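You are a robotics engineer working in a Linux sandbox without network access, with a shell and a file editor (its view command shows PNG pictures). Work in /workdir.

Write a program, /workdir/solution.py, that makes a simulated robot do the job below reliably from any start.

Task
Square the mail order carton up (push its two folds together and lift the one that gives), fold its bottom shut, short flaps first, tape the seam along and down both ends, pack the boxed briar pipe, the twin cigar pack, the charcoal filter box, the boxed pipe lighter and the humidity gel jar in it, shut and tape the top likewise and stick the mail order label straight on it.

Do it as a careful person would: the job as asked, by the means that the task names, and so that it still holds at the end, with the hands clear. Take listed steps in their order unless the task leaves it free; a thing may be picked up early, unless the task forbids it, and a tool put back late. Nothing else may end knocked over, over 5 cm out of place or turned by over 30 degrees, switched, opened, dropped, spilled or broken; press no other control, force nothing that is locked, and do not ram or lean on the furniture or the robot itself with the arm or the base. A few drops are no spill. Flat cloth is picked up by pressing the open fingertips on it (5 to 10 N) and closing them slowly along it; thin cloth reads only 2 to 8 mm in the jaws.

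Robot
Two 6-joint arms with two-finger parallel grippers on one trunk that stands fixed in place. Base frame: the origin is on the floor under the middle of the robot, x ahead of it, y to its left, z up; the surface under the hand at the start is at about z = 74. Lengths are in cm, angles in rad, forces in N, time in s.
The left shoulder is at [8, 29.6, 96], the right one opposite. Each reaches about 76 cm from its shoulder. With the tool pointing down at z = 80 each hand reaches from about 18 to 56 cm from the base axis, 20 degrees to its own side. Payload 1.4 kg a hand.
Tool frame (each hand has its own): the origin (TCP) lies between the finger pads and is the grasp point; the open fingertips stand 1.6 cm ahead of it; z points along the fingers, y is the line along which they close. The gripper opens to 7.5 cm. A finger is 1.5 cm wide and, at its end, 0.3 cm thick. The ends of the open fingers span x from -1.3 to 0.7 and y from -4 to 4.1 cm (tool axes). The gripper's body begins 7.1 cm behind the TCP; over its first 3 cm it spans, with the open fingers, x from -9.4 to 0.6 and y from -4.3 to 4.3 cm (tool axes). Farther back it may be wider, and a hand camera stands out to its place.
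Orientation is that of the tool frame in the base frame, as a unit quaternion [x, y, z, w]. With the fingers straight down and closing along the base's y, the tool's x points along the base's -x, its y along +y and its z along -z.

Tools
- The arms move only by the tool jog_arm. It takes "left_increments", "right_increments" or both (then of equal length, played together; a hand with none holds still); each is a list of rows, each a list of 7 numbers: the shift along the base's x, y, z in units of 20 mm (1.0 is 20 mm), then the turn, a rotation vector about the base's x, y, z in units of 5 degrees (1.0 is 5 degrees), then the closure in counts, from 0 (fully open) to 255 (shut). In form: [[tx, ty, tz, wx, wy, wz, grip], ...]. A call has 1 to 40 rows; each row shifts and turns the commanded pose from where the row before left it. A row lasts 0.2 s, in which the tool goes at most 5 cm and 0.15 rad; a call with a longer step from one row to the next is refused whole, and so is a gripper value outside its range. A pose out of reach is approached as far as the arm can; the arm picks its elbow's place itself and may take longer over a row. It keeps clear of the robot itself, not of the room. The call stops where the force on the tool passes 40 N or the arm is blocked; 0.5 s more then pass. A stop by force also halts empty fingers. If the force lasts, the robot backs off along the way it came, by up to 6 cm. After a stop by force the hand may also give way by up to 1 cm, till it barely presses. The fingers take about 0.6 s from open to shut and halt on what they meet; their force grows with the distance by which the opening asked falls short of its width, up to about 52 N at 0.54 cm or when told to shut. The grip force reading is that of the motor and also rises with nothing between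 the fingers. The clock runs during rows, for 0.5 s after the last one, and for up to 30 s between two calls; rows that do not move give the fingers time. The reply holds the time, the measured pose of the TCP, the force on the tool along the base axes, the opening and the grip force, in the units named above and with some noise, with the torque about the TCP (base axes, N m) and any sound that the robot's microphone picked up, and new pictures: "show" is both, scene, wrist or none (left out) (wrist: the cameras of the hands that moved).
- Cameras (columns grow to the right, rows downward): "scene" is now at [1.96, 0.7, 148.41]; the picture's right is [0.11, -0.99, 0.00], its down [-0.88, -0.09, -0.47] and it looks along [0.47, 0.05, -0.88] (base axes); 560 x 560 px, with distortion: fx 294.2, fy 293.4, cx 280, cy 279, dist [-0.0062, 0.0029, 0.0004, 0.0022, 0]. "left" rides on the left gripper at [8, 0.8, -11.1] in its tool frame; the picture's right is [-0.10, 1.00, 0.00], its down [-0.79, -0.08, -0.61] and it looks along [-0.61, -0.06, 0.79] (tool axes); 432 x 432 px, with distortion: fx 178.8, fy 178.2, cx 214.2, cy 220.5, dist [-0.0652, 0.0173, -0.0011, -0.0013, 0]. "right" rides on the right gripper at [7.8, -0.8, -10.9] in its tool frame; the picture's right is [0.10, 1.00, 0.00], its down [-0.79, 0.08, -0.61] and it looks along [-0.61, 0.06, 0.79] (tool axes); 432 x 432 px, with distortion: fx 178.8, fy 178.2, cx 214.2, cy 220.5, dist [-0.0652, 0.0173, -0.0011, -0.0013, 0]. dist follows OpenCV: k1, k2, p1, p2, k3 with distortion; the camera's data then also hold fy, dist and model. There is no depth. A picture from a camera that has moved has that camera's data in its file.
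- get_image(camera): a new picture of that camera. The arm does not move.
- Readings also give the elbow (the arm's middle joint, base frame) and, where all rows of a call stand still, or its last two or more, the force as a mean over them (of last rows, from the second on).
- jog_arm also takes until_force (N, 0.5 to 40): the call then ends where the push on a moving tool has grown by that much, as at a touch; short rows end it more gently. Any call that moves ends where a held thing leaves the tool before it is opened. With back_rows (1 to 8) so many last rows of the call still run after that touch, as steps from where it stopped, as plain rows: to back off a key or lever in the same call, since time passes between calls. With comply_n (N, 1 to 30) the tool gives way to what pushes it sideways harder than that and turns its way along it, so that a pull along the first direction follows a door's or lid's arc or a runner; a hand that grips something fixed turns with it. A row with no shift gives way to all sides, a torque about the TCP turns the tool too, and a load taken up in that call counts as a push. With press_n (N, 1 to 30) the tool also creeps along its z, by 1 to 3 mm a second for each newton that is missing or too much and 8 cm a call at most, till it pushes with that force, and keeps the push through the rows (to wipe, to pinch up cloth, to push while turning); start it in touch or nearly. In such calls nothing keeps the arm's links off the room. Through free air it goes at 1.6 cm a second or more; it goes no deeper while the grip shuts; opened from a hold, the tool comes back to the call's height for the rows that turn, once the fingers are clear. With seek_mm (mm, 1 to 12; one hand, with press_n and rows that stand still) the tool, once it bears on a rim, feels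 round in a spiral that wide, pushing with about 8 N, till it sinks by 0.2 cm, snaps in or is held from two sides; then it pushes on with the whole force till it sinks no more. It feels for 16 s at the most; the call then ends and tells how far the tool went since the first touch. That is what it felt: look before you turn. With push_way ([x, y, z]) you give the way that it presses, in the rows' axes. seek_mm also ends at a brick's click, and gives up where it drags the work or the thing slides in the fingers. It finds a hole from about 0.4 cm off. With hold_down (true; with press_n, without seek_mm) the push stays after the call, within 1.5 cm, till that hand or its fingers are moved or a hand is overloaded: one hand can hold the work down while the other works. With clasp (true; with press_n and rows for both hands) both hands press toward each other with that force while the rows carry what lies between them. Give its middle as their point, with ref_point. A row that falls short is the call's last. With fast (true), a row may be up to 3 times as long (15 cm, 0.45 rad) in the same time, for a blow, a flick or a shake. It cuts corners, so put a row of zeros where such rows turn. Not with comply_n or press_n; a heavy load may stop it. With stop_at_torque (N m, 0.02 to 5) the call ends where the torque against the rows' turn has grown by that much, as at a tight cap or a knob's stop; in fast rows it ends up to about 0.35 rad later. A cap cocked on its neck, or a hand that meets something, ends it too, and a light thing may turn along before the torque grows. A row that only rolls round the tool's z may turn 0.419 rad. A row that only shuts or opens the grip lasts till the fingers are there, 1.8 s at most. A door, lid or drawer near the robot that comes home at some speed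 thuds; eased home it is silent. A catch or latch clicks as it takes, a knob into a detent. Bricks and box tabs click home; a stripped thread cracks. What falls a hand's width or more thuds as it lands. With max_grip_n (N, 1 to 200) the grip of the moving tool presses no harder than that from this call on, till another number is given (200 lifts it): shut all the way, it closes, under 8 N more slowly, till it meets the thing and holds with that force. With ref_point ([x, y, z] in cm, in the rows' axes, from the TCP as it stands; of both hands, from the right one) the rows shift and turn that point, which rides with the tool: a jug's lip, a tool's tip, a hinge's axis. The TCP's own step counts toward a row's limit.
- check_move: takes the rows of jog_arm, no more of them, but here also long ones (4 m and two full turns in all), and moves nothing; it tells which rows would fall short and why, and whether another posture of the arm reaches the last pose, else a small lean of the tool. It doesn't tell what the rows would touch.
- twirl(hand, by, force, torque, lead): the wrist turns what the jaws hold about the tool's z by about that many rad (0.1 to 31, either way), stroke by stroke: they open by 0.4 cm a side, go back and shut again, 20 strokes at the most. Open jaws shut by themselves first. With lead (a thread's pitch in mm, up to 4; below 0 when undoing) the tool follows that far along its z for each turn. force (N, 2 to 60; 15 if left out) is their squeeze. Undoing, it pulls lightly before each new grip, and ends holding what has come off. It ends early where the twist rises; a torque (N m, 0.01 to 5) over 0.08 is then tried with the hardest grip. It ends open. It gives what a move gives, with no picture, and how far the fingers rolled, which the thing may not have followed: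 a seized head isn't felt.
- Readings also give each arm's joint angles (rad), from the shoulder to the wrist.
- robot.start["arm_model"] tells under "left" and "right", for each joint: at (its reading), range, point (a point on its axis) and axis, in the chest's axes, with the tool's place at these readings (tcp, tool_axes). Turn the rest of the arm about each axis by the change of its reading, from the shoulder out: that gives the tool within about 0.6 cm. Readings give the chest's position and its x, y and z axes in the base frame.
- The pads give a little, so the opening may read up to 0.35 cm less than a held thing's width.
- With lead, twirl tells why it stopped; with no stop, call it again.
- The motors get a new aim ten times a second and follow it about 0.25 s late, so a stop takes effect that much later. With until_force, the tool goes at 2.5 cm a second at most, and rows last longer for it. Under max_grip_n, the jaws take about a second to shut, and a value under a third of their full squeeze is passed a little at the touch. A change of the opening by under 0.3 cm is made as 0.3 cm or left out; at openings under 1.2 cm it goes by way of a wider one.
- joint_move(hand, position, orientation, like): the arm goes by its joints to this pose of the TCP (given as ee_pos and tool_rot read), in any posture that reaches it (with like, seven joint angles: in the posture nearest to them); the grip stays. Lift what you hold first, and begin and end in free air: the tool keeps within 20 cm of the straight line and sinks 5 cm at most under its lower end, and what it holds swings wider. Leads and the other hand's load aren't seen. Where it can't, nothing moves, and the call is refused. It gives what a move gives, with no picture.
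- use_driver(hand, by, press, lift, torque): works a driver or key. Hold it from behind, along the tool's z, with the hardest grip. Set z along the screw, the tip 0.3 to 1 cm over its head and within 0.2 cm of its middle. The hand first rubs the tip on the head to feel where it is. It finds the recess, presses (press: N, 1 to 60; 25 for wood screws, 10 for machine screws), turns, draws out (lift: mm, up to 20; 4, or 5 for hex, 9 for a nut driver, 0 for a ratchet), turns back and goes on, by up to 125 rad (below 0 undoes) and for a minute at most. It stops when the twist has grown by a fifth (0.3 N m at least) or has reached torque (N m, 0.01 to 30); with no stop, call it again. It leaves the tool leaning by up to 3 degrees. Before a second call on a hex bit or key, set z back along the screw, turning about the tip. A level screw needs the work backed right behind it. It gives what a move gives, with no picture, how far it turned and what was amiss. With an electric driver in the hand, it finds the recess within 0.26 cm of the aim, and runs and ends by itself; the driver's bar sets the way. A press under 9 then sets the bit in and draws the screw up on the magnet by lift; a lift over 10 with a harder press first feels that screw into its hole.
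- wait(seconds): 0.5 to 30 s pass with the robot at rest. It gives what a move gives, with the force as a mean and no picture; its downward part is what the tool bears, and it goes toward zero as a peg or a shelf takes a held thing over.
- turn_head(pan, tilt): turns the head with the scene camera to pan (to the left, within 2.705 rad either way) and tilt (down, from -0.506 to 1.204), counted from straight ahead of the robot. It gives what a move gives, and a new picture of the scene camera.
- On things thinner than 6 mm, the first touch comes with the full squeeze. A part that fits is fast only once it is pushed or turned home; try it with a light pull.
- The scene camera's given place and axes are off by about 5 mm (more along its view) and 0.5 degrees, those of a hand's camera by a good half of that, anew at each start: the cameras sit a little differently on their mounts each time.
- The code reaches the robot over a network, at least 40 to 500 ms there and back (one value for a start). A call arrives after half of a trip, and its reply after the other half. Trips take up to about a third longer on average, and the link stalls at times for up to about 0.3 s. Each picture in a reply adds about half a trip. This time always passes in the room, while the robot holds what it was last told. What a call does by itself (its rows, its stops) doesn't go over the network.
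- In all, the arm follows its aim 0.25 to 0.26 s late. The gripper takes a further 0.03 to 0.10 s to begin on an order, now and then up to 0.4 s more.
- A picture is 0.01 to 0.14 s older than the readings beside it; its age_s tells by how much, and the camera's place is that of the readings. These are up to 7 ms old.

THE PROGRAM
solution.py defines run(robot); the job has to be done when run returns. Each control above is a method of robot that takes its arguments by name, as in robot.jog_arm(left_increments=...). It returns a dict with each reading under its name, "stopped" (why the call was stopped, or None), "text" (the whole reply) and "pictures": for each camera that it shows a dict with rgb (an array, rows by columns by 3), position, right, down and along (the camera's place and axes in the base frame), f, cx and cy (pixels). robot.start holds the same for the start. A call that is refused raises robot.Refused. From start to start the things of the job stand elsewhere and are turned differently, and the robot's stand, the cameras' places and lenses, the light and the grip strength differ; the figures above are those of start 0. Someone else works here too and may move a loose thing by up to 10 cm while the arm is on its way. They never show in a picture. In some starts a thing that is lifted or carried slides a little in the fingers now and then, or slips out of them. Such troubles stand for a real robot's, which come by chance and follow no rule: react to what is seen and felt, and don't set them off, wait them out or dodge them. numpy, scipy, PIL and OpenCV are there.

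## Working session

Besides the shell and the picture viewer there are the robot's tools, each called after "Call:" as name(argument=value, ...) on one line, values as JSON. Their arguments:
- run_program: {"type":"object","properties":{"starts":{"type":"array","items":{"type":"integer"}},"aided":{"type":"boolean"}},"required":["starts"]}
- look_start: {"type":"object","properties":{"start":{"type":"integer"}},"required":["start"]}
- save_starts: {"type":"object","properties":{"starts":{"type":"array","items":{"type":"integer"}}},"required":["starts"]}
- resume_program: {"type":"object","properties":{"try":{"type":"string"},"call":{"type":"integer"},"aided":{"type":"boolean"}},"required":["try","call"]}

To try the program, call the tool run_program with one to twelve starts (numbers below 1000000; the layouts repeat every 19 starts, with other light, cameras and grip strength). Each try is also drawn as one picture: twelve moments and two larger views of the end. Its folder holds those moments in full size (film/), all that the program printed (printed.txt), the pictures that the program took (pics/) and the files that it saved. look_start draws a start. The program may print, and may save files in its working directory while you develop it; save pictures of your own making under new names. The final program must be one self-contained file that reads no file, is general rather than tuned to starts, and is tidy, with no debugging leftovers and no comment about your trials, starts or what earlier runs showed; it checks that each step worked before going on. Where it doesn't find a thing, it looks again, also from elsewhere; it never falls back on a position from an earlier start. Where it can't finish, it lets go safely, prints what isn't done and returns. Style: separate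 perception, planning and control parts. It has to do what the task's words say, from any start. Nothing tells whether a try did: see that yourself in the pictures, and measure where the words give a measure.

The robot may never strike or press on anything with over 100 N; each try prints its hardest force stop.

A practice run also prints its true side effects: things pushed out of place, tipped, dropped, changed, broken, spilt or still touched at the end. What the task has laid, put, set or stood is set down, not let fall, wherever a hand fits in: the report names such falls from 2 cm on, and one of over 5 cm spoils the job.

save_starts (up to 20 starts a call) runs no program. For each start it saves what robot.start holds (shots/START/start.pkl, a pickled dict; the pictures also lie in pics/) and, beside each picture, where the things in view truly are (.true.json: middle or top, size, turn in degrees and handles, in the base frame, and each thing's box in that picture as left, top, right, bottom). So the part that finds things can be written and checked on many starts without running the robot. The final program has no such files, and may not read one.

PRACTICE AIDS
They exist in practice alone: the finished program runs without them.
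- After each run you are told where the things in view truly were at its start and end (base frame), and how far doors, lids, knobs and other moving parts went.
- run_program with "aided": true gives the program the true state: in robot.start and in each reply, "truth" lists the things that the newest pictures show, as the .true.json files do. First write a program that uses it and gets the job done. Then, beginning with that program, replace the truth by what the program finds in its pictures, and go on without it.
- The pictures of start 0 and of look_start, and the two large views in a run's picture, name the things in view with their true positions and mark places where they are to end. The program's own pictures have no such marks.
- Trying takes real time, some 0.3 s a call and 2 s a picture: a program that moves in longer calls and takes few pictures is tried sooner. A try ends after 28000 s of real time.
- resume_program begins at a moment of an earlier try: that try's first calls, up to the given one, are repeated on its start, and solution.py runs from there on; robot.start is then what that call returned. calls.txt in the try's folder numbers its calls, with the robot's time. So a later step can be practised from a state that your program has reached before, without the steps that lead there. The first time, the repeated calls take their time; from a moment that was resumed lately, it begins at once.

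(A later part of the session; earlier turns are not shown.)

```bash
cd /workdir; cat src/45_gestures.py src/50_layout.py
```

```text
# ======================================================================================
# Planning: gestures
# ======================================================================================

PINCH_DEPTH, PINCH_ASIDE, PINCH_UPRIGHT = 1.3, -3.0, 92
PINCH_STYLES = {"dip": (20, 28, 35, 40), "skew": (-35, -45, -25, -55, -63)}
ROLLER = np.array([14.15, -5.1, 2.9])
GUN_CENTRE, GUN_WEIGHT = np.array([2.7, 0.2, 2.9]), 4.0
SLOTS = {CIGARS: (3.0, -4.0, 90, 0.7), PIPE: (-2.8, -4.0, 90, 0.7), JAR: (3.0, -8.2, 90, 3.3),
         FILTERS: (3.0, -1.4, 90, 3.3), LIGHTER: (-2.8, -2.0, 90, 4.5)}
LABEL_SPOT = (3.7, 0.0, -90, 0.3)


def on_flap(inward, half, bend, radius):
    """A point on a flap whose hinge lies `half` from the rim's middle, and the way to push it."""
    return (radius * (sind(bend) * inward + cosd(bend) * Z) - half * inward), cosd(bend) * inward - sind(bend) * Z


@functools.lru_cache(maxsize=None)
def push_fold(hand, first=0):
    """Shut fingertips on the creases of the lying carton's folds. The right fold is the one that gives and rises.

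    `first` is the angle that the walls have to begin with.
    """
    side = SIDE[hand]

    def build(lean, flip, tilt):
        stop = np.array([0, LENGTH / 2 + 0.2, 0.25 + 0.6 * abs(sind(lean))])
        upright = rot_y(-lean) @ DOWN @ rot_z(flip)

        def aim(angle, push=0.0):
            fold = rot_x(-angle) @ (0, -WIDTH - 0.25, -0.3) + (0, -LENGTH / 2, np.interp(angle, (12, 30), (0.8, -0.7)))
            if hand == LEFT:
                return Aim(stop, rot_x(-tilt) @ upright, force=push * unit(fold - stop) * Y - (3 + push / 8) * Z)
            axes = rot_x(np.interp(angle, (15, 40, 85, 120), (tilt, 12, 12, 32))) @ upright
            return Aim(fold, axes, force=np.interp(angle, (0, 8, 30, 50), (-1, 1, 1, 0)) * Z - push * unit(fold - stop))

        start, end = aim(first).relaxed(), aim(66).relaxed()
        return {"enter": [start.moved(side * 1.5 * Y + 5 * Z), start.moved(side * 0.8 * Y + Z)],
                "land": [aim(first).moved(side * gap * Y) for gap in (0.6, -0.7)] + [aim(first, 4), aim(first, 11)],
                "carry": [aim(8, 11).but(force=aim(8, 11).force * (1, 1, hand == RIGHT))],
                "push": [aim(10, push) for push in (19, 25, 31)],
                "crack": [aim(15, 14), aim(22, 11), aim(30, 8), aim(40, 6)],
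                "open": [aim(60, 5), aim(80, 4.5), aim(95, 4), aim(108, 3.5)],
                "leave": [aim(90, 1), aim(78).relaxed(), end, end.moved(side * 2 * Y + 0.7 * Z),
                          end.moved((0, 4, 4) if hand == LEFT else (0, -8, 0.7))]}

    gesture = Gesture(hand, build, lean=(0, 15, -15, 30, -30, 42), flip=(0, 180), tilt=(45, 38) if hand == LEFT else (35, 25, 45))
    return gesture.only(costs=gesture.costs + [abs(style["lean"]) / 100 for style in gesture.styles])


def pinch_axes(dip, skew):
    return rot_y(dip) @ frame(X, -Y) @ rot_y(skew)


def lift_flap(back, height):
    """Pinches the upper flap of the lying carton and swings it up about the edge that lies `back` from the middle."""
    def build(dip, skew):
        def aim(angle, opening=SHUT, lift=0.0):
            point = rot_y(angle) @ (PINCH_DEPTH + 0.8 * (angle <= dip) - FLAP - WALL / 2 - back, PINCH_ASIDE, height) + (back, 0, lift)
            return Aim(point, pinch_axes(np.interp(angle, (dip, 90), (dip, PINCH_UPRIGHT)), skew), opening, ref=ZERO)

        mouth = aim(0, WIDE, 0.02 * dip)
        loose = max(1.3, 0.3 + 2.6 * np.tan(np.radians(dip - 6)))
        return {"enter": [mouth.moved(rot_y(dip) @ (-6, 0, 0)), mouth], "hook": [aim(4, loose)],
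                "raise": [aim(dip - 14, loose), aim(dip - 8), aim(dip)],
                "swing": [aim(angle, lift=4.5) for angle in np.linspace(dip, 90, 7)], "set": [aim(90, lift=2).moved(-X), aim(90)]}

    return Gesture(RIGHT, build, **PINCH_STYLES).only("enter", "raise")


@functools.lru_cache(maxsize=None)
def hold_far_flap():
    """Where lift_flap ends, in the frame of the standing carton's rim."""
    def build(dip, skew):
        hold = Aim(np.array([WIDTH / 2 + 0.2, PINCH_ASIDE, FLAP - PINCH_DEPTH]), pinch_axes(PINCH_UPRIGHT, skew), ref=ZERO)
        rest = hold.but(axes=pinch_axes(83, skew)).moved(-0.8 * X)
        above = rest.but(opening=4.0).moved((0, -2, 5))
        return {"enter": [above, hold.but(opening=4.0)], "hold": [hold], "rest": [rest], "leave": [above]}

    return Gesture(RIGHT, build, **PINCH_STYLES).only("hold")


def fold_short_flap(hand, deepest, shear=90):
    """Folds a short flap far in, as it springs half of the way back.

    Open fingers square the walls until the flap is between them; near the held wall they shear them least.
    """
    inward, squaring = -SIDE[hand] * Y, hand == LEFT
    aside = WIDTH * np.array([(1 - sind(shear)) / 4, 0.5 * cosd(shear), 0])

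    def build(lean, twist):
        def aim(bend, push=0.0, radius=7.1, opening=SHUT):
            tilt, early = np.interp(bend, (80, 135), (40, 18)), squaring * np.interp(bend, (50, 100), (1, 0))
            point, way = on_flap(inward, LENGTH / 2 + 0.2, bend, radius)
            axes = rot_z(twist - 3 * early) @ rot_y(lean * (early - 1)) @ frame(sind(tilt) * inward - cosd(tilt) * Z, -inward)
            return Aim(point + 3.5 * early * X - 0.4 * Z - 0.5 * way, axes, opening * squaring, push * way, TIP - 0.5 * X)

        return {"enter": [aim(-20, 0, radius, WIDE).moved(aside) for radius in (12, 7.2)],
                "fold": [aim(bend, 4.0 if bend else 3.0, opening=WIDE * (bend < 45))
                         for bend in (0, 20, 38, 58, 80, (80 + deepest) / 2, deepest)],
                "leave": [aim(deepest - 25, 1), aim(70), aim(30, 0, 11)]}

    return Gesture(hand, build, lean=(8, 16, 24), twist=(0,) if squaring else (0, -15, -30, 15))


@functools.lru_cache(maxsize=None)
def pinch_near_flap(first=0):
    """Holds the near long flap by its left end; the fold's moment comes with a push that keeps the carton down."""
    def build(skew):
        def aim(bend, opening=SHUT, out=0.0, down=0.0):
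            point = on_flap(X, WIDTH / 2 + 0.15, bend, 6.3 + 0.6 * out)[0] + (LENGTH / 2 - 1.3 + out) * Y
            axes = rot_y(bend) @ frame(-Z, Y) @ rot_y(skew)
            return Aim(point, axes, opening, -down * Z, ZERO, -down * point[0] / 100 * Y)

        return {"enter": [aim(first, 5.7, 4.5), aim(first, 5.7)], "half": [aim(max(first, bend), down=5) for bend in (20, 40, 55)],
                "fold": [aim(72, down=5), aim(55, down=3)], "rest": [aim(41)], "leave": [aim(41, 3.1, 4)]}

    return Gesture(LEFT, build, skew=(-70, -76, -62))


@functools.lru_cache(maxsize=None)
def bridge_short_flaps():
    """The fingertips hold the left short flap down and the hand's camera the right one."""
    def build(slew):
        def aim(height, push=0.0):
            axes = rot_z(slew) @ frame(sind(56) * Y - cosd(56) * Z, -Z)
            tip = Aim(np.array([5.3 + 0.09 * slew, 7.4, height]), axes, ref=TIP + 0.6 * X)
            return tip.about(np.array([5.2, 0, -4.5])).but(force=-push * Z)

        return {"enter": [aim(12), aim(6)], "press": [aim(2, 6), aim(0, 9)], "leave": [aim(4), aim(12)]}

    return Gesture(RIGHT, build, slew=(-10, -4))


@functools.lru_cache(maxsize=None)
def draw_far_flap():
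    """The outer face of the shut fingers draws the far long flap toward the robot."""
    def build(skew, along):
        def aim(bend, push, tilt, depth, gap=0.0):
            way = rot_y(-max(tilt + 10, bend - 12)) @ -X
            point = on_flap(-X, WIDTH / 2 + 0.15, bend, FLAP)[0] + along * Y - gap * way
            return Aim(point, pinch_axes(90 - tilt, skew), SHUT, push * way, TIP + (-0.3, 0.3 + 0.27 * depth, -depth))

        start = aim(-5, 0, 35, 3, gap=2)
        return {"enter": [start.moved(4 * Z), start],
                "fold": [aim(10, 7, 35, 2.6), aim(28, 9, 35, 2), *(aim(bend, 9, 30, 1.4) for bend in (45, 60, 73, 86))],
                "leave": [aim(60, 2, 30, 1.4), aim(40, 0, 30, 1.5, gap=2.5)]}

    return Gesture(RIGHT, build, skew=(0, -15, -30), along=(-5, -7.5))


def pressing_axes(tilt, lean, slew):
    return rot_z(slew) @ rot_x(-lean) @ frame(-sind(tilt) * X - cosd(tilt) * Z, Z)


@functools.lru_cache(maxsize=None)
def press_long_flaps():
    """The fingers' slanted backs hold both long flaps shut.

    They slide along the seam as they sink, so that the flaps' edges do not catch on them.
    """
    def build(lean, slew):
        def aim(ahead, left, height, push=0.0):
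            axes = pressing_axes(np.interp(height, (2, 5), (31, 40)), lean, slew)
            return Aim(np.array([ahead, left, height]), axes, SHUT, -push * Z, np.array([-1.9, 0, 0.5]))

        return {"enter": [aim(-3.6, 2, 11.5), aim(-3.6, 2, 8)],
                "press": [aim(-3.8, 4, 5.3, 6), aim(-4, 5.7, 3.2, 13), aim(-3.3, 6.5, 1, 18), aim(-2.6, 6.5, 0.5, 20)],
                "leave": [aim(-2.6, 6.5, 0.7), aim(-1, 6.5, 3.5)]}

    return Gesture(LEFT, build, lean=(20, 12, 28), slew=(0, -10, 10))


@functools.lru_cache(maxsize=None)
def steady_carton():
    """Shut fingertips press the closed carton onto the table, so that it stands the tape gun's push."""
    def build(lean, slew, tilt, left):
        aim = Aim(np.array([3.5, left, 0.6]), pressing_axes(tilt, lean, slew))
        aside = aim.moved((3.5, 0, 3))
        return {"enter": [aside], "press": [aim.moved(1.5 * Z), aim, aim.but(force=-20 * Z)], "leave": [aim, aside]}

    return Gesture(LEFT, build, lean=(10, 20, 0, 28), slew=(0, -15, 15), tilt=(34, 25, 42), left=(-2, 0.5))


def gun_grip(dip=10, flip=180):
    """The fingers round the handle of the gun that lies on its side, in the gun's frame."""
    return Aim(np.array([-6.0, -1.65, 2.3]), rot_y(-dip) @ DOWN @ rot_z(flip), ref=ZERO)


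@functools.lru_cache(maxsize=None)
def take_gun(for_taping):
    def build(dip):
        grip = gun_grip(dip, 180 * for_taping).but(opening=6.5)
        return {"enter": [grip.moved(7 * Z), grip]}

    return Gesture(RIGHT, build, dip=(10,) if for_taping else (30, 20, 40, 8, -8))


def run_tape(grip):
    """The gun's roller goes up the right wall, along the seam and down the left wall, where a tilt cuts."""
    def aim(left, height, pitch, inward=0.0, down=0.0):
        gun = rot_x(pitch) @ np.c_[-Y, Z, -X]
        return Aim(np.array([0, left, height]), gun @ grip.axes, SHUT, inward * Y - down * Z, (ROLLER - grip.tcp) @ grip.axes)

    def build():
        wall, top, low = LENGTH / 2 + BOARD + 1.15, 1.4, -6.3
        return {"enter": [aim(-wall - 3.5, -1, 90), aim(-wall - 2.5, low, 90)],
                "first wall": [aim(-wall, low, 90), aim(-wall, low, 90, 7), aim(-wall, -3, 90, 7, -1), aim(-wall, -1, 90, 6, -1)],
                "first edge": [aim(-wall, -0.6, 90, 1, -1), aim(-wall - 0.2, top + 1.2, 90), aim(-11.7, top + 1.2, 90)],
                "first half": [aim(-11.5, top, 90, 0, 8), aim(-3, top, 80, 1, 9)],
                "second half": [aim(2, top, 70, 1, 9), aim(9.5, top, 44, 1, 9)],
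                "second edge": [aim(9.5, top, 44, 1, 9), aim(11.7, top, 40, 0.7, 9), aim(11.9, top, 38, 0, 1),
                                aim(wall + 0.8, top, 38), aim(wall + 0.8, -2.2, 38)],
                "second wall": [aim(wall, -2.6, 38, -6, 1), aim(wall, low, 38, -7, 1)],
                "cut": [aim(wall, low, 50, -6), aim(wall, low, 62, -5)],
                "leave": [aim(wall, low, 52), aim(wall + 3, low + 1.5, 48), aim(wall + 3, 3, 56)]}

    points = (filled(SHAPES[GUN].bounds, 6.0) - grip.tcp) @ grip.axes
    return Gesture(RIGHT, build, np.c_[points, np.zeros(len(points))])


@functools.lru_cache(maxsize=None)
def tongs(hand):
    """A fingertip on each end wall lifts the carton off its middle, so that it swings onto its side."""
    side = SIDE[hand]

    def build(lean, flip, twist, tilt):
        def aim(ahead, height, push=0.0, gap=0.0):
            point = np.array([ahead, side * (LENGTH / 2 + BOARD + 0.25 + gap), height])
            axes = rot_x(-side * tilt) @ rot_y(-lean) @ DOWN @ rot_z(flip + twist)
            return Aim(point, axes, SHUT, push * (0.06 * Z - side * Y))

        return {"enter": [aim(-5.5, 21, gap=3), aim(-5.5, 14, gap=2)],
                "lift": [aim(-5.5, 14), aim(-5.5, 14, 10), aim(-5.5, 21.5, 10)],
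                "lower": [aim(-6.5, 21.5, 10), aim(-6.5, 18, 10), aim(-3, 17, 10), aim(0.4, 14.6, 10)],
                "leave": [aim(0.4, 14.4), aim(0.4, 14.6, gap=2), aim(0.4, 20, gap=4)]}

    return Gesture(hand, build, lean=(0, 15, 30, -15, 45, 60), flip=(0, 180), twist=(0, 18, -18), tilt=(27, 20))


@functools.lru_cache(maxsize=None)
def grasp(hand, name, level=True):
    """Takes a good across its width. Unless `level`, the jaws may lean, which reaches farther."""
    length, width, height = SHAPES[name].size

    def build(tilt, shift, roll, yaw):
        low = max(0.5 + 0.9 * abs(sind(tilt)) + 3.5 * abs(sind(roll)), height - 2.8)
        aim = Aim(np.array([0, 0, low]), rot_z(yaw) @ rot_x(roll) @ rot_y(tilt) @ DOWN, width + 2.0).about(0.6 * Z)
        aim = aim.but(point=np.array([shift, 0, aim.point[2]]))
        depth = WALL + FLAP + 2 - SLOTS[name][3]
        return {"enter": [aim.moved(5.5 * Z), aim], "carry": [aim.but(opening=SHUT).moved(depth * Z)],
                "set": [aim.but(opening=width + 0.9).moved(up * Z) for up in np.linspace(depth, 0, 5)]}

    gesture = Gesture(hand, build, tilt=(0, 10, -10, 20, -20, 30, -30, 42, -42),
                      shift=(0, 2, -2, 4, -4) if length > 10 else (0,),
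                      roll=(0,) if level or name == JAR else (0, 10, -10, 18, -18),
                      yaw=range(0, 360, 30 if name == JAR else 180))
    return gesture.only(costs=np.array([abs(s["tilt"]) / 200 + abs(s["shift"]) / 25 + abs(s["roll"]) / 40 for s in gesture.styles]))


def rake(hand, depth, height):
    """Shut fingers reach over a good that lies too far off, and draw it nearer."""
    def build(tilt, flip):
        axes = rot_y(-tilt) @ DOWN @ rot_z(flip)
        start = Aim(np.array([depth + 1.2 + 1.3 * np.tan(np.radians(tilt + 15)), 0, height - 1.1]), axes)
        return {"enter": [start.moved(4 * Z - 3 * X), start.moved(2 * Z), start], "draw": [start.moved(-8 * X)],
                "leave": [start.moved(5 * Z - 7 * X)]}

    return Gesture(hand, build, tilt=(25, 35, 45, 52), flip=(90, -90))


def label_axes(dip, skew):
    return rot_y(dip) @ rot_z(skew) @ frame(X, -Y)


@functools.lru_cache(maxsize=None)
def carry_label():
    """Peels the label off by its free end and lays it down; told in the frame of the label's middle.

    Its glue holds on to the lower finger, so the upper finger pins it down while the jaws open.
    """
    def build(skew):
        def aim(ahead, height, dip, opening=SHUT):
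            return Aim(np.array([ahead - 3.6, 0, height]), label_axes(dip, skew), opening)

        def pin(ahead, opening, push=8.0, height=0.3):
            return aim(ahead, height, 93, opening).but(ref=TIP - opening / 2 * Y, force=-push * Z)

        return {"enter": [aim(-4, 2.5, 30, 3.7), aim(0, 0.2, 30, 3.7)],
                "peel": [aim(ahead, height, 35) for ahead, height in ((0.7, 2.3), (1.8, 4.3), (3, 6.3), (4, 8.3), (5, 11.3))],
                "lay": [aim(0, 8, 25), aim(0.4, 4, 33), aim(0, 1.6, 33)],
                "pin": [aim(0.3, 1.2, 65), pin(0.6, SHUT, 0, 1.0), pin(1.8, 1.4, 0, 1.0), pin(1.8, 1.4), pin(3, 4), pin(4, WIDE)],
                "rub": [pin(8.8, WIDE), pin(-1.8, WIDE), pin(-1.8, WIDE, 0)], "leave": [pin(-1.8, WIDE, 0, 4)]}

    return Gesture(RIGHT, build, skew=(25, 12, 0, 38, -15))


# ======================================================================================
# Planning: the layout of the work
# ======================================================================================

BOTTOM, TOP = "bottom", "top"
CLOSED, AJAR = (90, 90, 90, 90), (40, 86, 44, 86)
OPENED_SHEAR = 48
# The carton slides into its taping place as its long flaps are pressed shut.
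PRESSING_OFFSET = {BOTTOM: (2.1, -2.4, 7), TOP: (0.5, -0.8, 3)}
DEEPEST_FOLD, SPRING_BACK = {BOTTOM: 140, TOP: 110}, 0.53
ORIGIN = Place(0, 0, 0, 0)
BLOCK = corners((-WIDTH / 2, WIDTH / 2), (-LENGTH / 2, LENGTH / 2), (0, WALL + FLAP))
LYING_BLOCK = corners((-WALL / 2 - FLAP, WALL / 2), (-LENGTH / 2, LENGTH / 2), (0, WIDTH))


def standing(place, end):
    """The square carton that stands with the given end up and open."""
    return Carton(place, lower=CLOSED if end == TOP else (0, 0, 0, 0))


@functools.lru_cache(maxsize=None)
def slot_grasp(name):
    """The left hand's grasps, each at the cost of fitting the hand into the carton at the good's slot."""
    gesture, carton = grasp(LEFT, name), standing(ORIGIN, TOP)
    balls, rooms = hand_balls(SIDE[LEFT], SHAPES[name].size[1] + 1), []
    for style in range(len(gesture.ways)):
        aims = gesture.way(style, ORIGIN.sub(*SLOTS[name]))["set"]
        rooms.append((gaps(np.array([aim.tcp + balls[:, :3] @ aim.axes.T for aim in aims]), carton.solids) - balls[:, 3]).min())
    return gesture.only(costs=gesture.costs + shortfall(np.array(rooms) + 0.3, 1.0))


def packing_grasp(name, arm, carton):
    """The grasps with which a good can be set into its slot, and for each how the good is turned there."""
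    gesture, slot = grasp(LEFT, name), carton.place.sub(*SLOTS[name])
    turns = np.unique([style["yaw"] for style in gesture.styles])
    costs = np.array([gesture.only("set").rate(arm, slot.sub(yaw=yaw), TRUNK, carton.solids) for yaw in turns])
    return gesture.only("enter", costs=costs.min(0)), turns[costs.argmin(0)]


def flap_lift(carton):
    """The gesture that stands the lying carton up, its frame, and that frame's offset from the new place."""
    back, height = carton.height - WALL / 2, WIDTH * sind(carton.shear) + 1.5 * BOARD
    return lift_flap(back, height), carton.place.sub(left=-WIDTH * cosd(carton.shear)), WIDTH / 2 + 0.2 - back - height


def beside_tape_gun(gesture, arms, rim):
    """A gesture of the left hand, at the cost of staying clear of the gun's run. Arms that push need more room."""
    run, pressing = run_tape(gun_grip()), gesture is press_long_flaps()
    early = [("press", 1.0, ("enter", "first wall", "first half"))]
    late = [("enter", 2.5, ("second half",)), ("press", 4.5, ("second edge", "second wall", "cut", "leave"))]
    for part, margin, meanwhile in early if pressing else late:
        centres, radii = run.only(*meanwhile).swept(arms[RIGHT], rim, 0)
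        gesture = gesture.only("enter", costs=gesture.only(part).rate(arms[LEFT], rim, other=(centres, radii + margin * (radii > 0))))
    return gesture


def near(place):
    return lambda spot: norm(spot.at() - place.at()) / 60 + abs(spot.yaw - place.yaw) / 200


class Layout:
    """Where the carton is opened, set up, folded, taped and laid down, and the room that this takes."""

    def __init__(self, world, arms):
        self.world, self.arms = world, arms
        self.setting, self.folding, self.taping, self.busy = {}, {}, {}, []
        for end in (BOTTOM, TOP):
            rim = (0, 0, 0, standing(ORIGIN, end).height)
            gestures = [hold_far_flap().only("rest"), pinch_near_flap(), fold_short_flap(RIGHT, DEEPEST_FOLD[end]),
                        bridge_short_flaps(), draw_far_flap()]
            self.folding[end] = self.reserve([BLOCK], range(0, 31, 5), [(gesture, rim) for gesture in gestures])
            demands = [(hold_far_flap(), rim), (fold_short_flap(LEFT, DEEPEST_FOLD[end]), rim)]
            demands += [(slot_grasp(name).only("set"), slot) for name, slot in SLOTS.items() if end == TOP]
            self.setting[end] = self.reserve([BLOCK], range(-30, 31, 5), demands, bias=near(self.folding[end]))
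            before = (*PRESSING_OFFSET[end], rim[3])
            demands = [(pinch_near_flap().only("rest", "leave"), before), (press_long_flaps(), before),
                       (run_tape(gun_grip()), rim), (steady_carton(), rim)]
            demands += {BOTTOM: [(tongs(hand).only("enter"), ()) for hand in SIDE],
                        TOP: [(carry_label().only("lay", "rub"), np.add(rim, LABEL_SPOT))]}[end]
            blocks = [BLOCK, *ORIGIN.sub(*PRESSING_OFFSET[end]).put([BLOCK])]
            self.taping[end] = self.reserve(blocks, range(38, 66, 3), demands, bias=self.crossing)
        lift = self.lift_to_setting(Carton(ORIGIN, lying=True, lower=CLOSED), TOP)
        demands = [(tongs(hand).only("lower", costs=tongs(hand).only("enter").rate(arms[hand], self.taping[BOTTOM])), ())
                   for hand in SIDE] + [(lift, ())]
        self.lying = self.reserve([LYING_BLOCK], range(-10, 41, 10), demands, bias=near(self.taping[BOTTOM].toward(self.setting[TOP], 0.5)))
        self.opening = self.reserve_for_opening(world.places[FLAT])

    def crossing(self, spot):
        """The cost of a seam that points at the left arm, so that the tape gun ends its run there."""
        return 2.5 * shortfall(spot.local(self.arms[LEFT].shoulder)[0] + 4, 20)

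    def reserve(self, blocks, yaws, demands, extra=None, support=None, bias=None):
        spots, obstacles = spots_around(np.arange(34, 52, 2), np.arange(-24, 13, 2), yaws), self.world.obstacles(but=(FLAT, *GOODS))
        costs = footing(self.world, spots, blocks, obstacles, support=support)
        for name in GOODS:
            costs += [0.15 * (gaps(self.world.places[name].at(), spot.put(blocks)) < 6) for spot in spots]
        if bias:
            costs += [bias(spot) for spot in spots]
        place, _ = choose_place(spots, costs, demands, self.arms, obstacles, extra)
        self.keep_clear(place.put(blocks), [(gesture, place.sub(*offset)) for gesture, offset in demands])
        return place

    def lift_to_setting(self, carton, end):
        """The lift of the lying carton, at the cost of setting it down in its place."""
        rim, obstacles = standing(self.setting[end], end).rim, self.world.obstacles(but=(FLAT, *GOODS))
        return flap_lift(carton)[0].only(costs=hold_far_flap().only("rest").rate(self.arms[RIGHT], rim, obstacles))

    def reserve_for_opening(self, flat):
        lying = Carton(ORIGIN, lying=True, shear=OPENED_SHEAR)
        lift, (_, start, ahead) = self.lift_to_setting(lying, BOTTOM), flap_lift(lying)
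        demands = [(push_fold(hand).only("carry", "crack", "open", "leave"), ()) for hand in SIDE] + [(lift, tuple(start))]
        sheet, back = SHAPES[FLAT].bounds, lying.height - WALL / 2
        obstacles = self.world.obstacles(but=(FLAT, *GOODS))

        def on_the_way(spot):
            return max(push_fold(hand).only("carry").rate(self.arms[hand], flat.toward(spot, part), obstacles).min()
                       for hand in SIDE for part in (0.25, 0.5, 0.75))

        place = self.reserve(sheet, range(-30, 21, 5), demands, on_the_way, corners((-6, back), (-12, 12), (0,)), bias=near(flat))
        edge = corners((back - 6, back), (-LENGTH / 2, LENGTH), (3, 5))
        sweep = [place.sub(*start).toward(self.setting[BOTTOM].sub(ahead), part).put([edge])[0] for part in np.linspace(0.2, 1, 5)]
        self.keep_clear(sweep + flat.toward(place, 0.5).put(sheet) + self.setting[BOTTOM].sub(left=5).put([BLOCK]),
                        [(push_fold(hand).only("enter", "land"), flat.toward(place, part)) for hand in SIDE for part in (0, 0.5)])
        return place

    def keep_clear(self, boxes, gestures):
        points = filled(boxes, 2.5)
        self.busy.append(np.c_[points, np.full(len(points), 1.0)])
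        for gesture, place in gestures:
            arm = self.arms[gesture.hand]
            style = gesture.rate(arm, place, self.world.obstacles(but=(FLAT, *GOODS))).argmin()
            self.busy.append(np.c_[gesture.swept(arm, place, style)])

    def hindrance(self, name, spots):
        """How much a good is in the way of the work on each spot."""
        balls = np.vstack(self.busy)
        balls = balls[balls[:, 2] - balls[:, 3] < TABLE_Z + 7]
        return np.array([shortfall((gaps(balls[:, :3], spot.put(SHAPES[name].bounds)) - balls[:, 3]).min(), 3.0) for spot in spots])

    def grasp_for_packing(self, name):
        return packing_grasp(name, self.arms[LEFT], standing(self.setting[TOP], TOP))[0]

    def is_aside(self, name):
        return self.hindrance(name, [self.world.places[name]])[0] < 0.4

    def is_handy(self, name):
        """Whether a good can be packed from where it lies."""
        gesture, obstacles = self.grasp_for_packing(name), self.world.obstacles(but=(FLAT, name)) + self.setting[TOP].put([BLOCK])
        return gesture.rate(self.arms[LEFT], self.world.places[name], obstacles).min() < gesture.costs.min() + 0.7

    def plan_shift(self, name, gesture, spots, costs, next_gesture, slack=DOABLE):
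        """A spot to which the gesture can carry a thing, and at which the next gesture is done well."""
        arm, obstacles = self.arms[gesture.hand], self.world.obstacles(but=(name,), carton=True)
        taken = gesture.only(costs=gesture.rate(arm, self.world.places[name], obstacles))
        if taken.costs.min() > DOABLE:
            return None
        if spots[0].z > TABLE_Z:
            obstacles = self.world.obstacles(but=(name, FLAT))
        costs = costs + footing(self.world, spots, SHAPES[name].bounds, obstacles, room=3.2)
        spot, cost = choose_place(spots, costs, [(taken, ()), (next_gesture, ())], self.arms, obstacles)
        if cost > taken.costs.min() + next_gesture.costs.min() + slack:
            return None
        return gesture.only(costs=gesture.rate(arm, spot, obstacles)), spot

    def plan_staging(self, name):
        """Puts a good aside, if the carton is still flat, and best where it is handy for packing."""
        place, take, early = self.world.places[name], grasp(LEFT, name, level=False).only("enter"), FLAT in self.world.places
        spots = spots_around(np.arange(20, 64, 2.5), np.arange(9, 62, 2.5), (0,) if name == JAR else range(-90, 90, 30))
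        spots = [spot for spot in spots if self.world.room_on_table(spot.at()) > 3]
        costs = 3 * early * self.hindrance(name, spots) + [norm(spot.at() - place.at()) / 300 for spot in spots]
        plan = self.plan_shift(name, take, spots, costs, self.grasp_for_packing(name), slack=0.9)
        if plan or early and self.is_aside(name):
            return plan
        return self.plan_shift(name, take, spots, costs, take if early else self.grasp_for_packing(name))

    def plan_handover(self, name):
        """The right hand lays a good on the flat carton, within the left one's reach."""
        if FLAT not in self.world.places:
            return None
        spots = spots_around(range(-4, 9, 3), range(-10, 9, 3), (0,) if name == JAR else range(-90, 90, 30))
        spots = [self.world.places[FLAT].sub(*spot, up=0.9) for spot in spots]
        return self.plan_shift(name, grasp(RIGHT, name, level=False).only("enter"), spots, 0, grasp(LEFT, name).only("enter"))

    def is_in_reach(self, name):
        obstacles = self.world.obstacles(but=(name,), carton=True)
        return grasp(LEFT, name, level=False).only("enter").rate(self.arms[LEFT], self.world.places[name], obstacles).min() < DOABLE

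    def plan_rake(self, name):
        """The gesture that draws a good nearer, and its frame."""
        place, plans = self.world.places[name], []
        for hand, turned in itertools.product(SIDE, range(-45, 46, 15)):
            toward = replace(place, yaw=heading(place.at() - self.arms[hand].shoulder) + turned)
            length, width, height = SHAPES[name].size
            askew = 0 if name == JAR else toward.yaw - place.yaw
            gesture = rake(hand, 0.5 / max(abs(cosd(askew)) / length, abs(sind(askew)) / width), height)
            cost = gesture.rate(self.arms[hand], toward, self.world.obstacles(but=(name,), carton=True)).min()
            drawn = [Place(*(toward.at(-way)[:2]), place.yaw) for way in (2, 4)]
            cost += 0.1 * footing(self.world, drawn, SHAPES[name].bounds, self.world.obstacles(but=(name,)), room=1).sum()
            plans.append((cost + 0.5 * abs(cosd(askew)) + 0.3 * (hand == RIGHT), gesture, toward))
        return min(plans, key=lambda plan: plan[0])[1:]

    def plan_gun_turn(self):
        """Turns the gun so that the hand can take it as it has to for taping."""
        gun = self.world.places[GUN]
        spots = spots_around(gun.x + np.arange(-12, 7, 2), gun.y + np.arange(-10, 9, 2), gun.yaw + np.arange(0, 91, 6))
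        away = np.array([norm(spot.at() - gun.at()) / 60 + (spot.yaw - gun.yaw) / 300 for spot in spots])
        return self.plan_shift(GUN, take_gun(False), spots, away + self.hindrance(GUN, spots), take_gun(True))
```

```bash
cd /workdir; cat src/35_world.py src/40_planning.py src/25_things.py
```

```text
# ======================================================================================
# Perception: keeping track of the carton and the other things
# ======================================================================================

@dataclass
class Carton:
    """The opened carton. It stands or lies; `upper` are the flaps that point up or to the robot."""
    place: Place
    lying: bool = False
    shear: float = 90.0
    upper: tuple = (0, 0, 0, 0)
    lower: tuple = (0, 0, 0, 0)

    @property
    def height(self):
        return WALL + (FLAP if self.lower[1] < 45 else BOARD / 2)

    @property
    def rim(self):
        """The frame at the height of the upper hinges, in the middle of the carton once it is square."""
        return self.place.sub(WIDTH / 2 * (sind(self.shear) - 1), -WIDTH / 2 * cosd(self.shear), up=self.height)

    @property
    def solids(self):
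        if self.lying:
            return self.place.put(lying_solids(self.shear, self.upper, self.lower))
        return self.place.sub(up=self.height - WALL / 2).put(tube_solids(self.shear, self.upper, self.lower))

    def but(self, **changes):
        return replace(self, **changes)


def fit_carton(views, guess, loose):
    """Fits place and bends to the outline; `loose` is how far (degrees) the shear may be off."""
    def carton(values):
        sway = values[8] * np.array([1, 0, -1, 0])
        return guess.but(place=Place(*values[:3]), shear=values[3], upper=tuple(values[4:8]),
                         lower=tuple(guess.lower + sway))

    bends = [0.5 if bend > 87 else 6 for bend in guess.upper]
    fit = fit_outlines(lambda values: [(view, carton(values).solids, "card") for view in views],
                       [*guess.place, guess.shear, *guess.upper, 0], [2, 2, 6, loose, *bends, 3], (14, 10, 7, 5, 3, 2, 2))
    return fit.support, carton(fit.values)


def overlay_carton(view, guess, loose, table):
    """Shifts, turns and shears the guess until its silhouette covers the most card."""
    room = view.silhouette(table.put([np.vstack([TABLE_TOP, TABLE_TOP + 25 * Z])]))
    evidence = cv2.pyrDown((2 * view.mask("card") * room - 1) * (1 - view.hidden))
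    middle = guess.place.at(up=guess.height / 2)
    pixel = view.project(middle)
    reach = int(7 * view.focal[0] / norm(middle - view.position))
    trials = []
    for turned, shear in itertools.product(range(-30, 31, 6), np.arange(-(loose // 5), loose // 5 + 1) * 10):
        trial = guess.but(place=guess.place.sub(yaw=turned), shear=max(guess.shear + shear, 3))
        scores = cv2.matchTemplate(np.pad(evidence, reach), cv2.pyrDown(view.silhouette(trial.solids)), cv2.TM_CCORR)
        _, score, _, spot = cv2.minMaxLoc(scores)
        x, y, _ = view.on_level(pixel + 2 * (np.array(spot) - reach), middle[2])[0]
        trials.append((score, trial.but(place=Place(x, y, trial.place.yaw))))
    return max(trials, key=lambda trial: trial[0])[1]


class World:
    """Where the table, the carton and the other things were last seen."""

    def __init__(self):
        self.errors = {"scene": np.zeros(6), LEFT: np.zeros(15), RIGHT: np.zeros(15)}
        self.table = None
        self.carton = None
        self.places = {}

    @property
    def boards(self):
        return self.carton.solids if self.carton else []

    def solids(self, but=None):
        solids = [solid for name, place in self.places.items() if name != but for solid in place.put(SHAPES[name].solids)]
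        return solids + self.boards

    def bounds(self, but=()):
        return [box for name, place in self.places.items() if name not in but for box in place.put(SHAPES[name].bounds)]

    def obstacles(self, but=(), carton=False):
        """The loose things, the robot's trunk and whatever may stand beyond the table's edges."""
        depth, width = TABLE_SIZE / 2 + 10
        walls = [corners((depth, depth + 30), (-width, width), (-74, 100))]
        walls += [corners((10 - depth, depth), (side * width, side * (width + 30)), (-74, 100)) for side in (1, -1)]
        return self.bounds(but) + self.table.put(walls) + TRUNK + self.boards * carton

    def room_on_table(self, points):
        return (TABLE_SIZE / 2 - np.abs(self.table.local(points)[..., :2])).min(-1)

    def survey(self, scene, names):
        """Looks for things in the scene camera's view and tells which were not found."""
        self.table = self.table or find_table(scene)
        if self.table is None:
            return list(names)
        missing = []
        for name in names:
            search = functools.partial(find_thing, scene, name, self.table, self.solids(but=name))
            place = (name in self.places and search(self.places[name])) or search()
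            if place and name != LEAFLET:
                place = fit_thing([scene], name, place, self.bounds((name,)) + self.boards)
            if place:
                self.places[name] = place
            else:
                missing.append(name)
        return missing

    def confirm(self, views, name):
        """Refines the place of a thing and tells whether it still lies there."""
        for some in (views, *([view] for view in views[::-1])):
            place = fit_thing(some, name, self.places[name], self.bounds((name,)) + self.boards)
            if place:
                self.places[name] = place
                return True
        return False

    def follow_carton(self, views, loose=1.0, guesses=()):
        """Refines the carton's place and shape, also from other guesses, and tells whether it was found."""
        def unobstructed(view):
            clutter = view.silhouette(self.bounds(), 1) * (1 - view.silhouette(self.carton.solids, 2))
            other = copy.copy(view)
            other.hidden = np.maximum(view.hidden, clutter * cv2.dilate(view.mask("card"), np.ones((3, 3))))
            return other

        views, guesses = [unobstructed(view) for view in views], (self.carton, *guesses)
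        fits = [fit_carton(views, guess, loose) for guess in guesses]
        if len(fits) > 1 or fits[0][0] < 0.75:
            fits += [fit_carton(views, overlay_carton(views[0], guess, loose, self.table), loose) for guess in guesses]
        support, carton = max(fits, key=lambda fit: fit[0])
        if support > 0.45:
            self.carton = carton
        return support > 0.45


def fit_label(view, guess):
    """The place of the label on the carton, or None."""
    fit = fit_outlines(lambda values: [(view, Place(*values, guess.z).put([LABEL]), "white")], [*guess], (2, 2, 15), (6, 4, 3, 2, 2))
    place = Place(*fit.values, guess.z)
    return place if view.share("white", *place.put([corners(range(-5, 6), range(-3, 4), (0,))])) > 0.4 else None


# ======================================================================================
# Planning: routes, styles and places
# ======================================================================================

DOABLE, HOPELESS = 2.0, 12.0


def shortfall(value, wanted):
    """0 where there is as much as wanted, 1 where there is none, and growing fast below that."""
    return np.maximum(1 - value / wanted, 0) ** 2


def ball_gaps(centres, other):
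    """Distance of points from the nearest of the balls, which are given as centres and radii."""
    sizes = np.ceil(2 * other[1]) / 2
    return np.min([cKDTree(other[0][sizes == size]).query(centres, distance_upper_bound=size + 12)[0] - size
                   for size in np.unique(sizes)], 0).clip(max=12)


def plan_route(arm, start, goal, opening, cargo, obstacles, other):
    """Postures that lead from start to goal clear of everything, or None."""
    def room(joints):
        centres, radii = arm.balls(joints, opening, cargo)
        return (np.min([gaps(centres, obstacles), centres[..., 2] - TABLE_Z, ball_gaps(centres, other) - 2], 0) - radii).min(-1)

    ends = np.array([start, goal])
    end_room = room(ends)

    def free(joints):
        away = np.abs(joints[:, None] - ends).max(-1)
        return room(joints) > np.minimum((end_room + 3 * away).min(-1) - 0.4, 1.8)

    def passable(first, second):
        return free(np.linspace(first, second, int(np.abs(second - first).max() / 0.04) + 2)).all()

    if passable(start, goal):
        return [goal]
    chance = np.random.default_rng(0)
    seeds = start + np.clip(chance.uniform(-0.4, 1.4, (260, 1)), 0, 1) * (goal - start)
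    seeds += chance.normal(0, (0.3, 0.3, 0.3, 0.5, 0.4, 0.5), (260, 6)) * chance.uniform(0.1, 1.3, (260, 1))
    seeds[:, 1] -= chance.uniform(0, 0.4, 260)
    tcps, axes, _, _ = arm.chain(ends)
    escapes = [arm.reach(Aim(tcp + up * Z - back * tool[:, 2], tool, ref=ZERO))
               for tcp, tool in zip(tcps, axes) for up, back in ((4, 0), (9, 0), (0, 5), (6, 6), (14, 4))]
    nodes = np.clip(np.vstack([escapes, seeds]), arm.low + 0.03, arm.high - 0.03)
    nodes = np.vstack([ends, nodes[free(nodes)][:90]])
    lengths = cdist(nodes, nodes, "minkowski", p=2, w=(6, 6, 4, 1, 1, 0.7)) ** 1.15
    for _ in range(300):
        distances, before = dijkstra(lengths, indices=1, return_predecessors=True)
        if np.isinf(distances[0]):
            break
        path = [0]
        while path[-1] != 1:
            path.append(before[path[-1]])
        blocked = [(i, j) for i, j in zip(path, path[1:]) if not passable(nodes[i], nodes[j])]
        if not blocked:
            return list(nodes[path[1:]])
        for i, j in blocked:
            lengths[i, j] = lengths[j, i] = 0
    return None


class Way(dict):
    """A gesture's aims by part, in one style and at one place."""

    def __init__(self, parts, style, place):
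        super().__init__({part: [aim.put(place) for aim in aims] for part, aims in parts.items()})
        self.parts, self.style, self.place = parts, style, place

    def at(self, place):
        return Way(self.parts, self.style, place)

    def gliding(self, part, place):
        """The last aim of a part, as it rides with the thing to another place."""
        return [self.parts[part][-1].put(self.place.toward(place, share)) for share in np.linspace(0, 1, 5)]


class Gesture:
    """What one hand does to a thing, told in the thing's frame, in each of several styles.

    build(**style) gives the gesture's parts as {name: [aims]}. Of the values that a
    choice may take, the earlier ones are preferred.
    """

    def __init__(self, hand, build, cargo=(), **choices):
        self.hand, self.cargo = hand, cargo
        self.styles = [dict(zip(choices, values)) for values in itertools.product(*choices.values())]
        self.costs = np.array([0.03 * sum(ranks) for ranks in itertools.product(*(range(len(c)) for c in choices.values()))])
        self.ways = [build(**style) for style in self.styles]
        self.rated = list(self.ways[0])

    def only(self, *parts, costs=None):
        """The gesture as rated by some of its parts, or with other costs for its styles."""
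        other = copy.copy(self)
        other.rated, other.costs = parts or self.rated, self.costs if costs is None else costs
        return other

    def in_style(self, style):
        return self.only(costs=np.where(np.arange(len(self.ways)) == style, 0, np.inf))

    def table(self, name, styles):
        return np.array([[getattr(aim, name) for part in self.rated for aim in self.ways[k][part]] for k in styles])

    def postures(self, arm, places, styles):
        """Joint angles and the cost of reaching them, by place and style."""
        turns = rot_z(np.array([place.yaw for place in places]))[:, None, None]
        origins = np.array([(place.x, place.y, place.z) for place in places])[:, None, None]
        tcps = (turns @ self.table("tcp", styles)[..., None])[..., 0] + origins
        joints, margins = arm.posture(tcps, turns @ self.table("axes", styles))
        slack = 0.43 * (joints[..., 2] - 0.24) ** 2
        return joints, shortfall(np.minimum(margins, slack).min(-1) + 0.05, 0.22)

    def rate(self, arm, place, obstacles=(), handled=(), other=None):
        """The cost of each style. The fingers may touch the table and what is handled, which yields once pushed."""
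        styles = np.flatnonzero(np.isfinite(self.costs))
        joints, reach = (values[0] for values in self.postures(arm, [place], styles))
        best = np.argsort(reach + self.costs[styles])[:120]
        styles, joints, costs = styles[best], joints[best], np.full(len(self.ways), np.inf)
        centres, radii = arm.balls(joints, self.table("opening", styles[:1]).max(), self.cargo)
        points, = place.put([self.table("point", styles)])
        near = np.minimum(gaps(centres, handled), centres[..., 2] - TABLE_Z) - radii
        near[norm(centres - points[:, :, None]) < 3.5 + self.table("opening", styles[:1]).max() / 4] = 9
        near[np.cumsum(norm(self.table("force", styles)), 1) > 0] = 9
        costs[styles] = (self.costs[styles] + reach[best] + shortfall(near.min((1, 2)) + 0.6, 1.6)
                         + shortfall((gaps(centres, obstacles) - radii).min((1, 2)), 2.0))
        if other is not None:
            costs[styles] += shortfall((ball_gaps(centres, other) - radii).min((1, 2)) + 0.5, 3.0)
        return costs

    def swept(self, arm, place, style):
        """Centres and radii of the balls of all rated postures."""
        centres, radii = arm.balls(self.postures(arm, [place], [style])[0][0, 0], SHUT, self.cargo)
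        return centres.reshape(-1, 3), np.tile(radii, len(centres))

    def way(self, style, place):
        return Way(self.ways[style], style, place)


def spots_around(xs, ys, yaws):
    return [Place(*spot) for spot in itertools.product(xs, ys, yaws)]


def choose_place(spots, costs, demands, arms, obstacles, extra=None):
    """The spot, and its cost, at which the demanded gestures are done best.

    Each demand is a gesture and the offset of its frame from the spot; extra(spot) is a further cost.
    """
    likely = np.flatnonzero(costs < costs.min() + 3)
    rough = costs[likely]
    for gesture, offset in demands:
        styles = np.argsort(gesture.costs)[:72]
        reach = gesture.postures(arms[gesture.hand], [spots[k].sub(*offset) for k in likely], styles)[1]
        rough = rough + (reach + gesture.costs[styles]).min(1)
    best = np.inf, likely[0]
    for rank in np.argsort(rough)[:600]:
        k, cost = likely[rank], costs[likely[rank]]
        if rough[rank] > best[0] - 0.03:
            break
        for gesture, offset in demands:
            if cost < best[0]:
                cost += gesture.rate(arms[gesture.hand], spots[k].sub(*offset), obstacles).min()
        best = min(best, (cost + (extra(spots[k]) if extra and cost < best[0] else 0), k))
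    return spots[best[1]], best[0]


def footing(world, spots, boxes, obstacles, room=2.5, support=None):
    """The cost of standing something on each spot: it needs the table under it and room round it."""
    def everywhere(points):
        return points @ rot_z(np.array([spot.yaw for spot in spots])).swapaxes(1, 2) + [[(s.x, s.y, s.z)] for s in spots]

    points = filled(boxes, 4.0)
    feet = np.vstack(boxes) if support is None else support
    return (3 * shortfall(world.room_on_table(everywhere(feet)).min(1) + 1, 3.0)
            + 3 * shortfall(gaps(everywhere(points), obstacles).min(1), room))


# ======================================================================================
# Perception: the things of the job
# ======================================================================================

LENGTH, WIDTH, WALL, FLAP, BOARD = 25.0, 17.0, 10.1, 8.6, 0.35
TABLE_SIZE, TABLE_RIM = np.array([70.0, 130.0]), 1.4
LABEL_LENGTH, LABEL_WIDTH, FEEDER_HEIGHT = 11.4, 7.6, 7.5
PLATE = corners((-20, 15), (-42, 42), (87.5, 89))
TRUNK = [corners((-20, 16.5), (-43, 43), (70, 90)), corners((-7, -0.3), (-3.5, 3.5), (90, 150)),
         corners((1, 11), (25, 35), (90, 98)), corners((1, 11), (-35, -25), (90, 98))]
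TABLE_TOP = corners(*[(-half, half) for half in TABLE_SIZE / 2 - TABLE_RIM], (0,))
LABEL = corners((-LABEL_LENGTH / 2, LABEL_LENGTH / 2), (-LABEL_WIDTH / 2, LABEL_WIDTH / 2), (0,))
PIPE, CIGARS, FILTERS, LIGHTER, JAR = GOODS = "pipe box", "cigar pack", "filter box", "lighter box", "gel jar"
FLAT, GUN, FEEDER, LEAFLET = "flat carton", "tape gun", "label feeder", "leaflet"


def tube_solids(shear=90.0, upper=(0, 0, 0, 0), lower=(0, 0, 0, 0)):
    """The carton's boards about its middle, the tube along z and the long walls along y.

    The flaps' bends are listed for the near, right, far and left wall.
    """
    skew = WIDTH / 2 * np.array([sind(shear), -cosd(shear), 0])
    folds = [LENGTH / 2 * a * Y + b * skew for a, b in ((1, -1), (-1, -1), (-1, 1), (1, 1))]
    solids = []
    for k in range(4):
        start, end = folds[k], folds[(k + 1) % 4]
        along, length = unit(end - start), norm(end - start)
        out = np.array([along[1], -along[0], 0])
        solids.append(start + corners((0, length), (0, BOARD), (-WALL / 2, WALL / 2)) @ [along, out, Z])
        for up, bend in ((Z, upper[k]), (-Z, lower[k])):
            hinge = start + BOARD / 2 * out + (WALL / 2 - 0.4 * (k % 2)) * up
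            axes = [along, cosd(bend) * out + sind(bend) * up, cosd(bend) * up - sind(bend) * out]
            solids.append(hinge + corners((0.3, length - 0.3), (-BOARD / 2, BOARD / 2), (0, FLAP)) @ axes)
    return solids


def lying_solids(shear, upper=(0, 0, 0, 0), lower=(0, 0, 0, 0)):
    """The carton lying on its near wall, about that wall's middle, its upper flaps toward -x."""
    lift = np.array([0, -WIDTH / 2 * cosd(shear), BOARD + WIDTH / 2 * sind(shear)])
    return [solid @ rot_y(-90).T + lift for solid in tube_solids(shear, upper, lower)]


def probes(xs, ys, zs, gap=1.0):
    """Points on a box's top, and pairs of points round it of which one shows what is beside it."""
    def spread(span, inset):
        return np.linspace(span[0] + inset, span[1] - inset, 5)

    ring = [(x, y) for x in spread(xs, gap) for y in (ys[0] - gap, ys[1] + gap)]
    ring += [(x, y) for y in spread(ys, gap) for x in (xs[0] - gap, xs[1] + gap)]
    return (corners(spread(xs, gap / 2), spread(ys, gap / 2), zs[1:]),
            np.array([[(x, y, z) for z in zs] for x, y in ring]))


@dataclass
class Shape:
    """How a thing looks: solids of one colour, its bounds and the probes that find it."""
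    colour: str
    solids: list
    bounds: list
    inside: np.ndarray
    outside: np.ndarray
    period: float = 360.0
    step: float = 1.0

    @property
    def size(self):
        return np.ptp(np.vstack(self.bounds), axis=0)

    @classmethod
    def box(cls, colour, length, width, height, **changes):
        spans = (-length / 2, length / 2), (-width / 2, width / 2), (0, height)
        return replace(cls(colour, [corners(*spans)], [corners(*spans)], *probes(*spans), 180.0), **changes)

    @classmethod
    def flat_carton(cls):
        spans = (-13.6, 13.6), (-LENGTH / 2 - WIDTH, LENGTH / 2), (0, 1.2)
        sheets = list(np.reshape(lying_solids(2.2), (4, -1, 3)))
        return cls("card", sheets, [corners(*spans)], *probes(*spans, gap=2.0), 180.0, 2.0)

    @classmethod
    def gun(cls):
        handle = (-15.3, -3.6), (-2.65, -0.65), (1.4, 4.4)
        bounds = [corners(*handle), corners((-1.8, 9), (-4.5, 6.3), (0, 5.8)), corners((9, 15.4), (-6.3, -2), (0, 5.8))]
        inside, outside = probes(*handle, gap=1.4)
        return cls("gun", [cylinder(3.6, 0.9, 5.4, (0.5, 5.3)), corners(*handle)], bounds,
                   np.vstack([inside, cylinder(3.6, 0.9, 4.6, (5.3,))]),
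                   np.vstack([outside, cylinder(3.6, 0.9, 6.6, (0, 5.3)).reshape(-1, 2, 3)]))

    @classmethod
    def feeder(cls):
        """About the middle of the label, which hangs over the feeder's front."""
        body = (-2.3, 8.5), (-5.8, 5.8), (0, FEEDER_HEIGHT)
        margins = np.vstack([corners((0, 2, 4, 6), (-4.8, 4.8), body[2][1:]), corners((7,), (-4, 0, 4), body[2][1:])])
        paper = corners((-1, 1, 3, 4.8), (-3, 0, 3), body[2][1:] * 2).reshape(-1, 2, 3)
        return cls("dark", [corners(*body)], [corners((-5.7, 8.5), (-6, 6), body[2])], margins,
                   np.vstack([paper, probes(*body, gap=1.5)[1]]), 180.0)

    @classmethod
    def leaflet(cls):
        """It leans back and shows three rows of brown drawings."""
        drawings = [(23, y) for y in (15.5, 5.2, -5.2, -15.5)] + [(14, y) for y in (15.3, 5, -5)] + [(6.5, 10), (6.5, -10)]
        blanks = [(up, y) for up in (23, 14) for y in (10.3, 0, -10.3)] + [(14, -15.5), (6, 0), (6, 18), (6, -18)]
        blanks += [(19, y) for y in (15.5, 5.2, -5.2, -15.5)] + [(10, 12), (10, -12), (0.5, 10), (0.5, -10)]

        def on_face(spots):
            return np.array([[(up * sind(25) - 9.6, y + aside, up * cosd(25)) for aside in (-1, 1)] for up, y in spots])

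        sheet = corners((0, 6), (-21, 21), (0, 29.5)) @ rot_y(25).T - 9.6 * X
        return cls("cream", [sheet[:4]], [sheet], on_face(drawings).reshape(-1, 3), on_face(blanks), 45.0)


SHAPES = {
    FLAT: Shape.flat_carton(),
    GUN: Shape.gun(),
    FEEDER: Shape.feeder(),
    PIPE: Shape.box("green", 14.0, 4.8, 3.8),
    JAR: Shape.box("yellow", 4.9, 4.9, 3.9, solids=[cylinder(0, 0, 2.45, (2.9, 3.9))], period=10.0),
    FILTERS: Shape.box("blue", 7.0, 4.5, 3.5),
    LIGHTER: Shape.box("red", 6.5, 4.2, 2.8),
    LEAFLET: Shape.leaflet(),
    CIGARS: Shape.box("cream", 14.0, 4.4, 2.6),
}


def outline_terms(view, name, place):
    terms = [(view, place.put(SHAPES[name].solids), SHAPES[name].colour)]
    return terms + [(view, place.put([LABEL + FEEDER_HEIGHT * Z]), "white")] * (name == FEEDER)


def find_table(view):
    """The table by its white top and its thin wooden rim."""
    def boxed(image, grow):
        return cv2.boxFilter(image, -1, tuple(int(size) + grow for size in TABLE_SIZE[::-1]), normalize=False,
                             borderType=cv2.BORDER_CONSTANT)

    xs, ys = np.meshgrid(np.arange(-20, 125.0), np.arange(-125, 125.0), indexing="ij")
    guesses = []
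    for yaw in np.arange(-60, 60, 1.5):
        points = np.stack([xs, ys, 0 * xs + TABLE_Z], -1) @ rot_z(yaw).T
        pixels = view.project(points)
        wood, white = (view.sample(view.mask(colour) * (1 - view.hidden), pixels) for colour in ("cream", "white"))
        rim = cv2.morphologyEx(wood, cv2.MORPH_TOPHAT, np.ones((5, 5))) * cv2.dilate(white, np.ones((5, 5)))
        scores = boxed(rim, 3) - boxed(rim, -5) + 0.03 * boxed(white, -3)
        guesses.append((scores.max(), *points.reshape(-1, 3)[scores.argmax(), :2], yaw))
    fit = fit_outlines(lambda values: [(view, Place(*values).put([TABLE_TOP]), "white")], max(guesses)[1:], (3, 3, 3))
    return Place(*fit.values) if fit.support > 0.35 else None


def find_thing(view, name, table, known=(), near=None):
    """The rough place of a thing. Searches the table, or the surroundings of `near`, but not what the known solids cover."""
    shape = SHAPES[name]
    free = 1 - view.without(known).hidden
    evidence = (2 * view.mask(shape.colour) - 1) * free - 0.3 * (1 - free)
    spots, = table.put([corners(*(np.arange(-half, half, shape.step) for half in TABLE_SIZE / 2 - 2), (0,))])
    if near is not None:
        spots = spots[norm(spots - near.at()) < 16]

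    def seen(points, yaw):
        places = spots[:, None] + points.reshape(-1, 3) @ rot_z(yaw).T
        return view.sample(evidence, view.project(places), -0.3).reshape(len(spots), *points.shape[:-1])

    spots = spots[np.argsort(-seen(shape.inside, table.yaw).mean(1))[:400]]
    yaws = table.yaw + np.arange(-shape.period / 2, shape.period / 2, 7.5)
    scores = np.array([seen(shape.inside, yaw).mean(1) - seen(shape.outside, yaw).min(2).mean(1) for yaw in yaws]) / 2
    turned, spot = np.unravel_index(scores.argmax(), scores.shape)
    return Place(*spots[spot, :2], yaws[turned]) if scores.max() > 0.35 else None


def fit_thing(views, name, guess, others):
    """The place of a thing that lies within about 2 cm of the guess, among other boxes."""
    shape = SHAPES[name]
    views = [view.without_clutter(others, guess.put(shape.bounds), shape.colour) for view in views]
    fit = fit_outlines(lambda values: [term for view in views for term in outline_terms(view, name, Place(*values, guess.z))],
                       [*guess], (2, 2, 15), (6, 4, 3, 2, 2))
    return Place(*fit.values, guess.z) if fit.support > 0.45 and fit.spread[:2].max() < 0.6 else None
```

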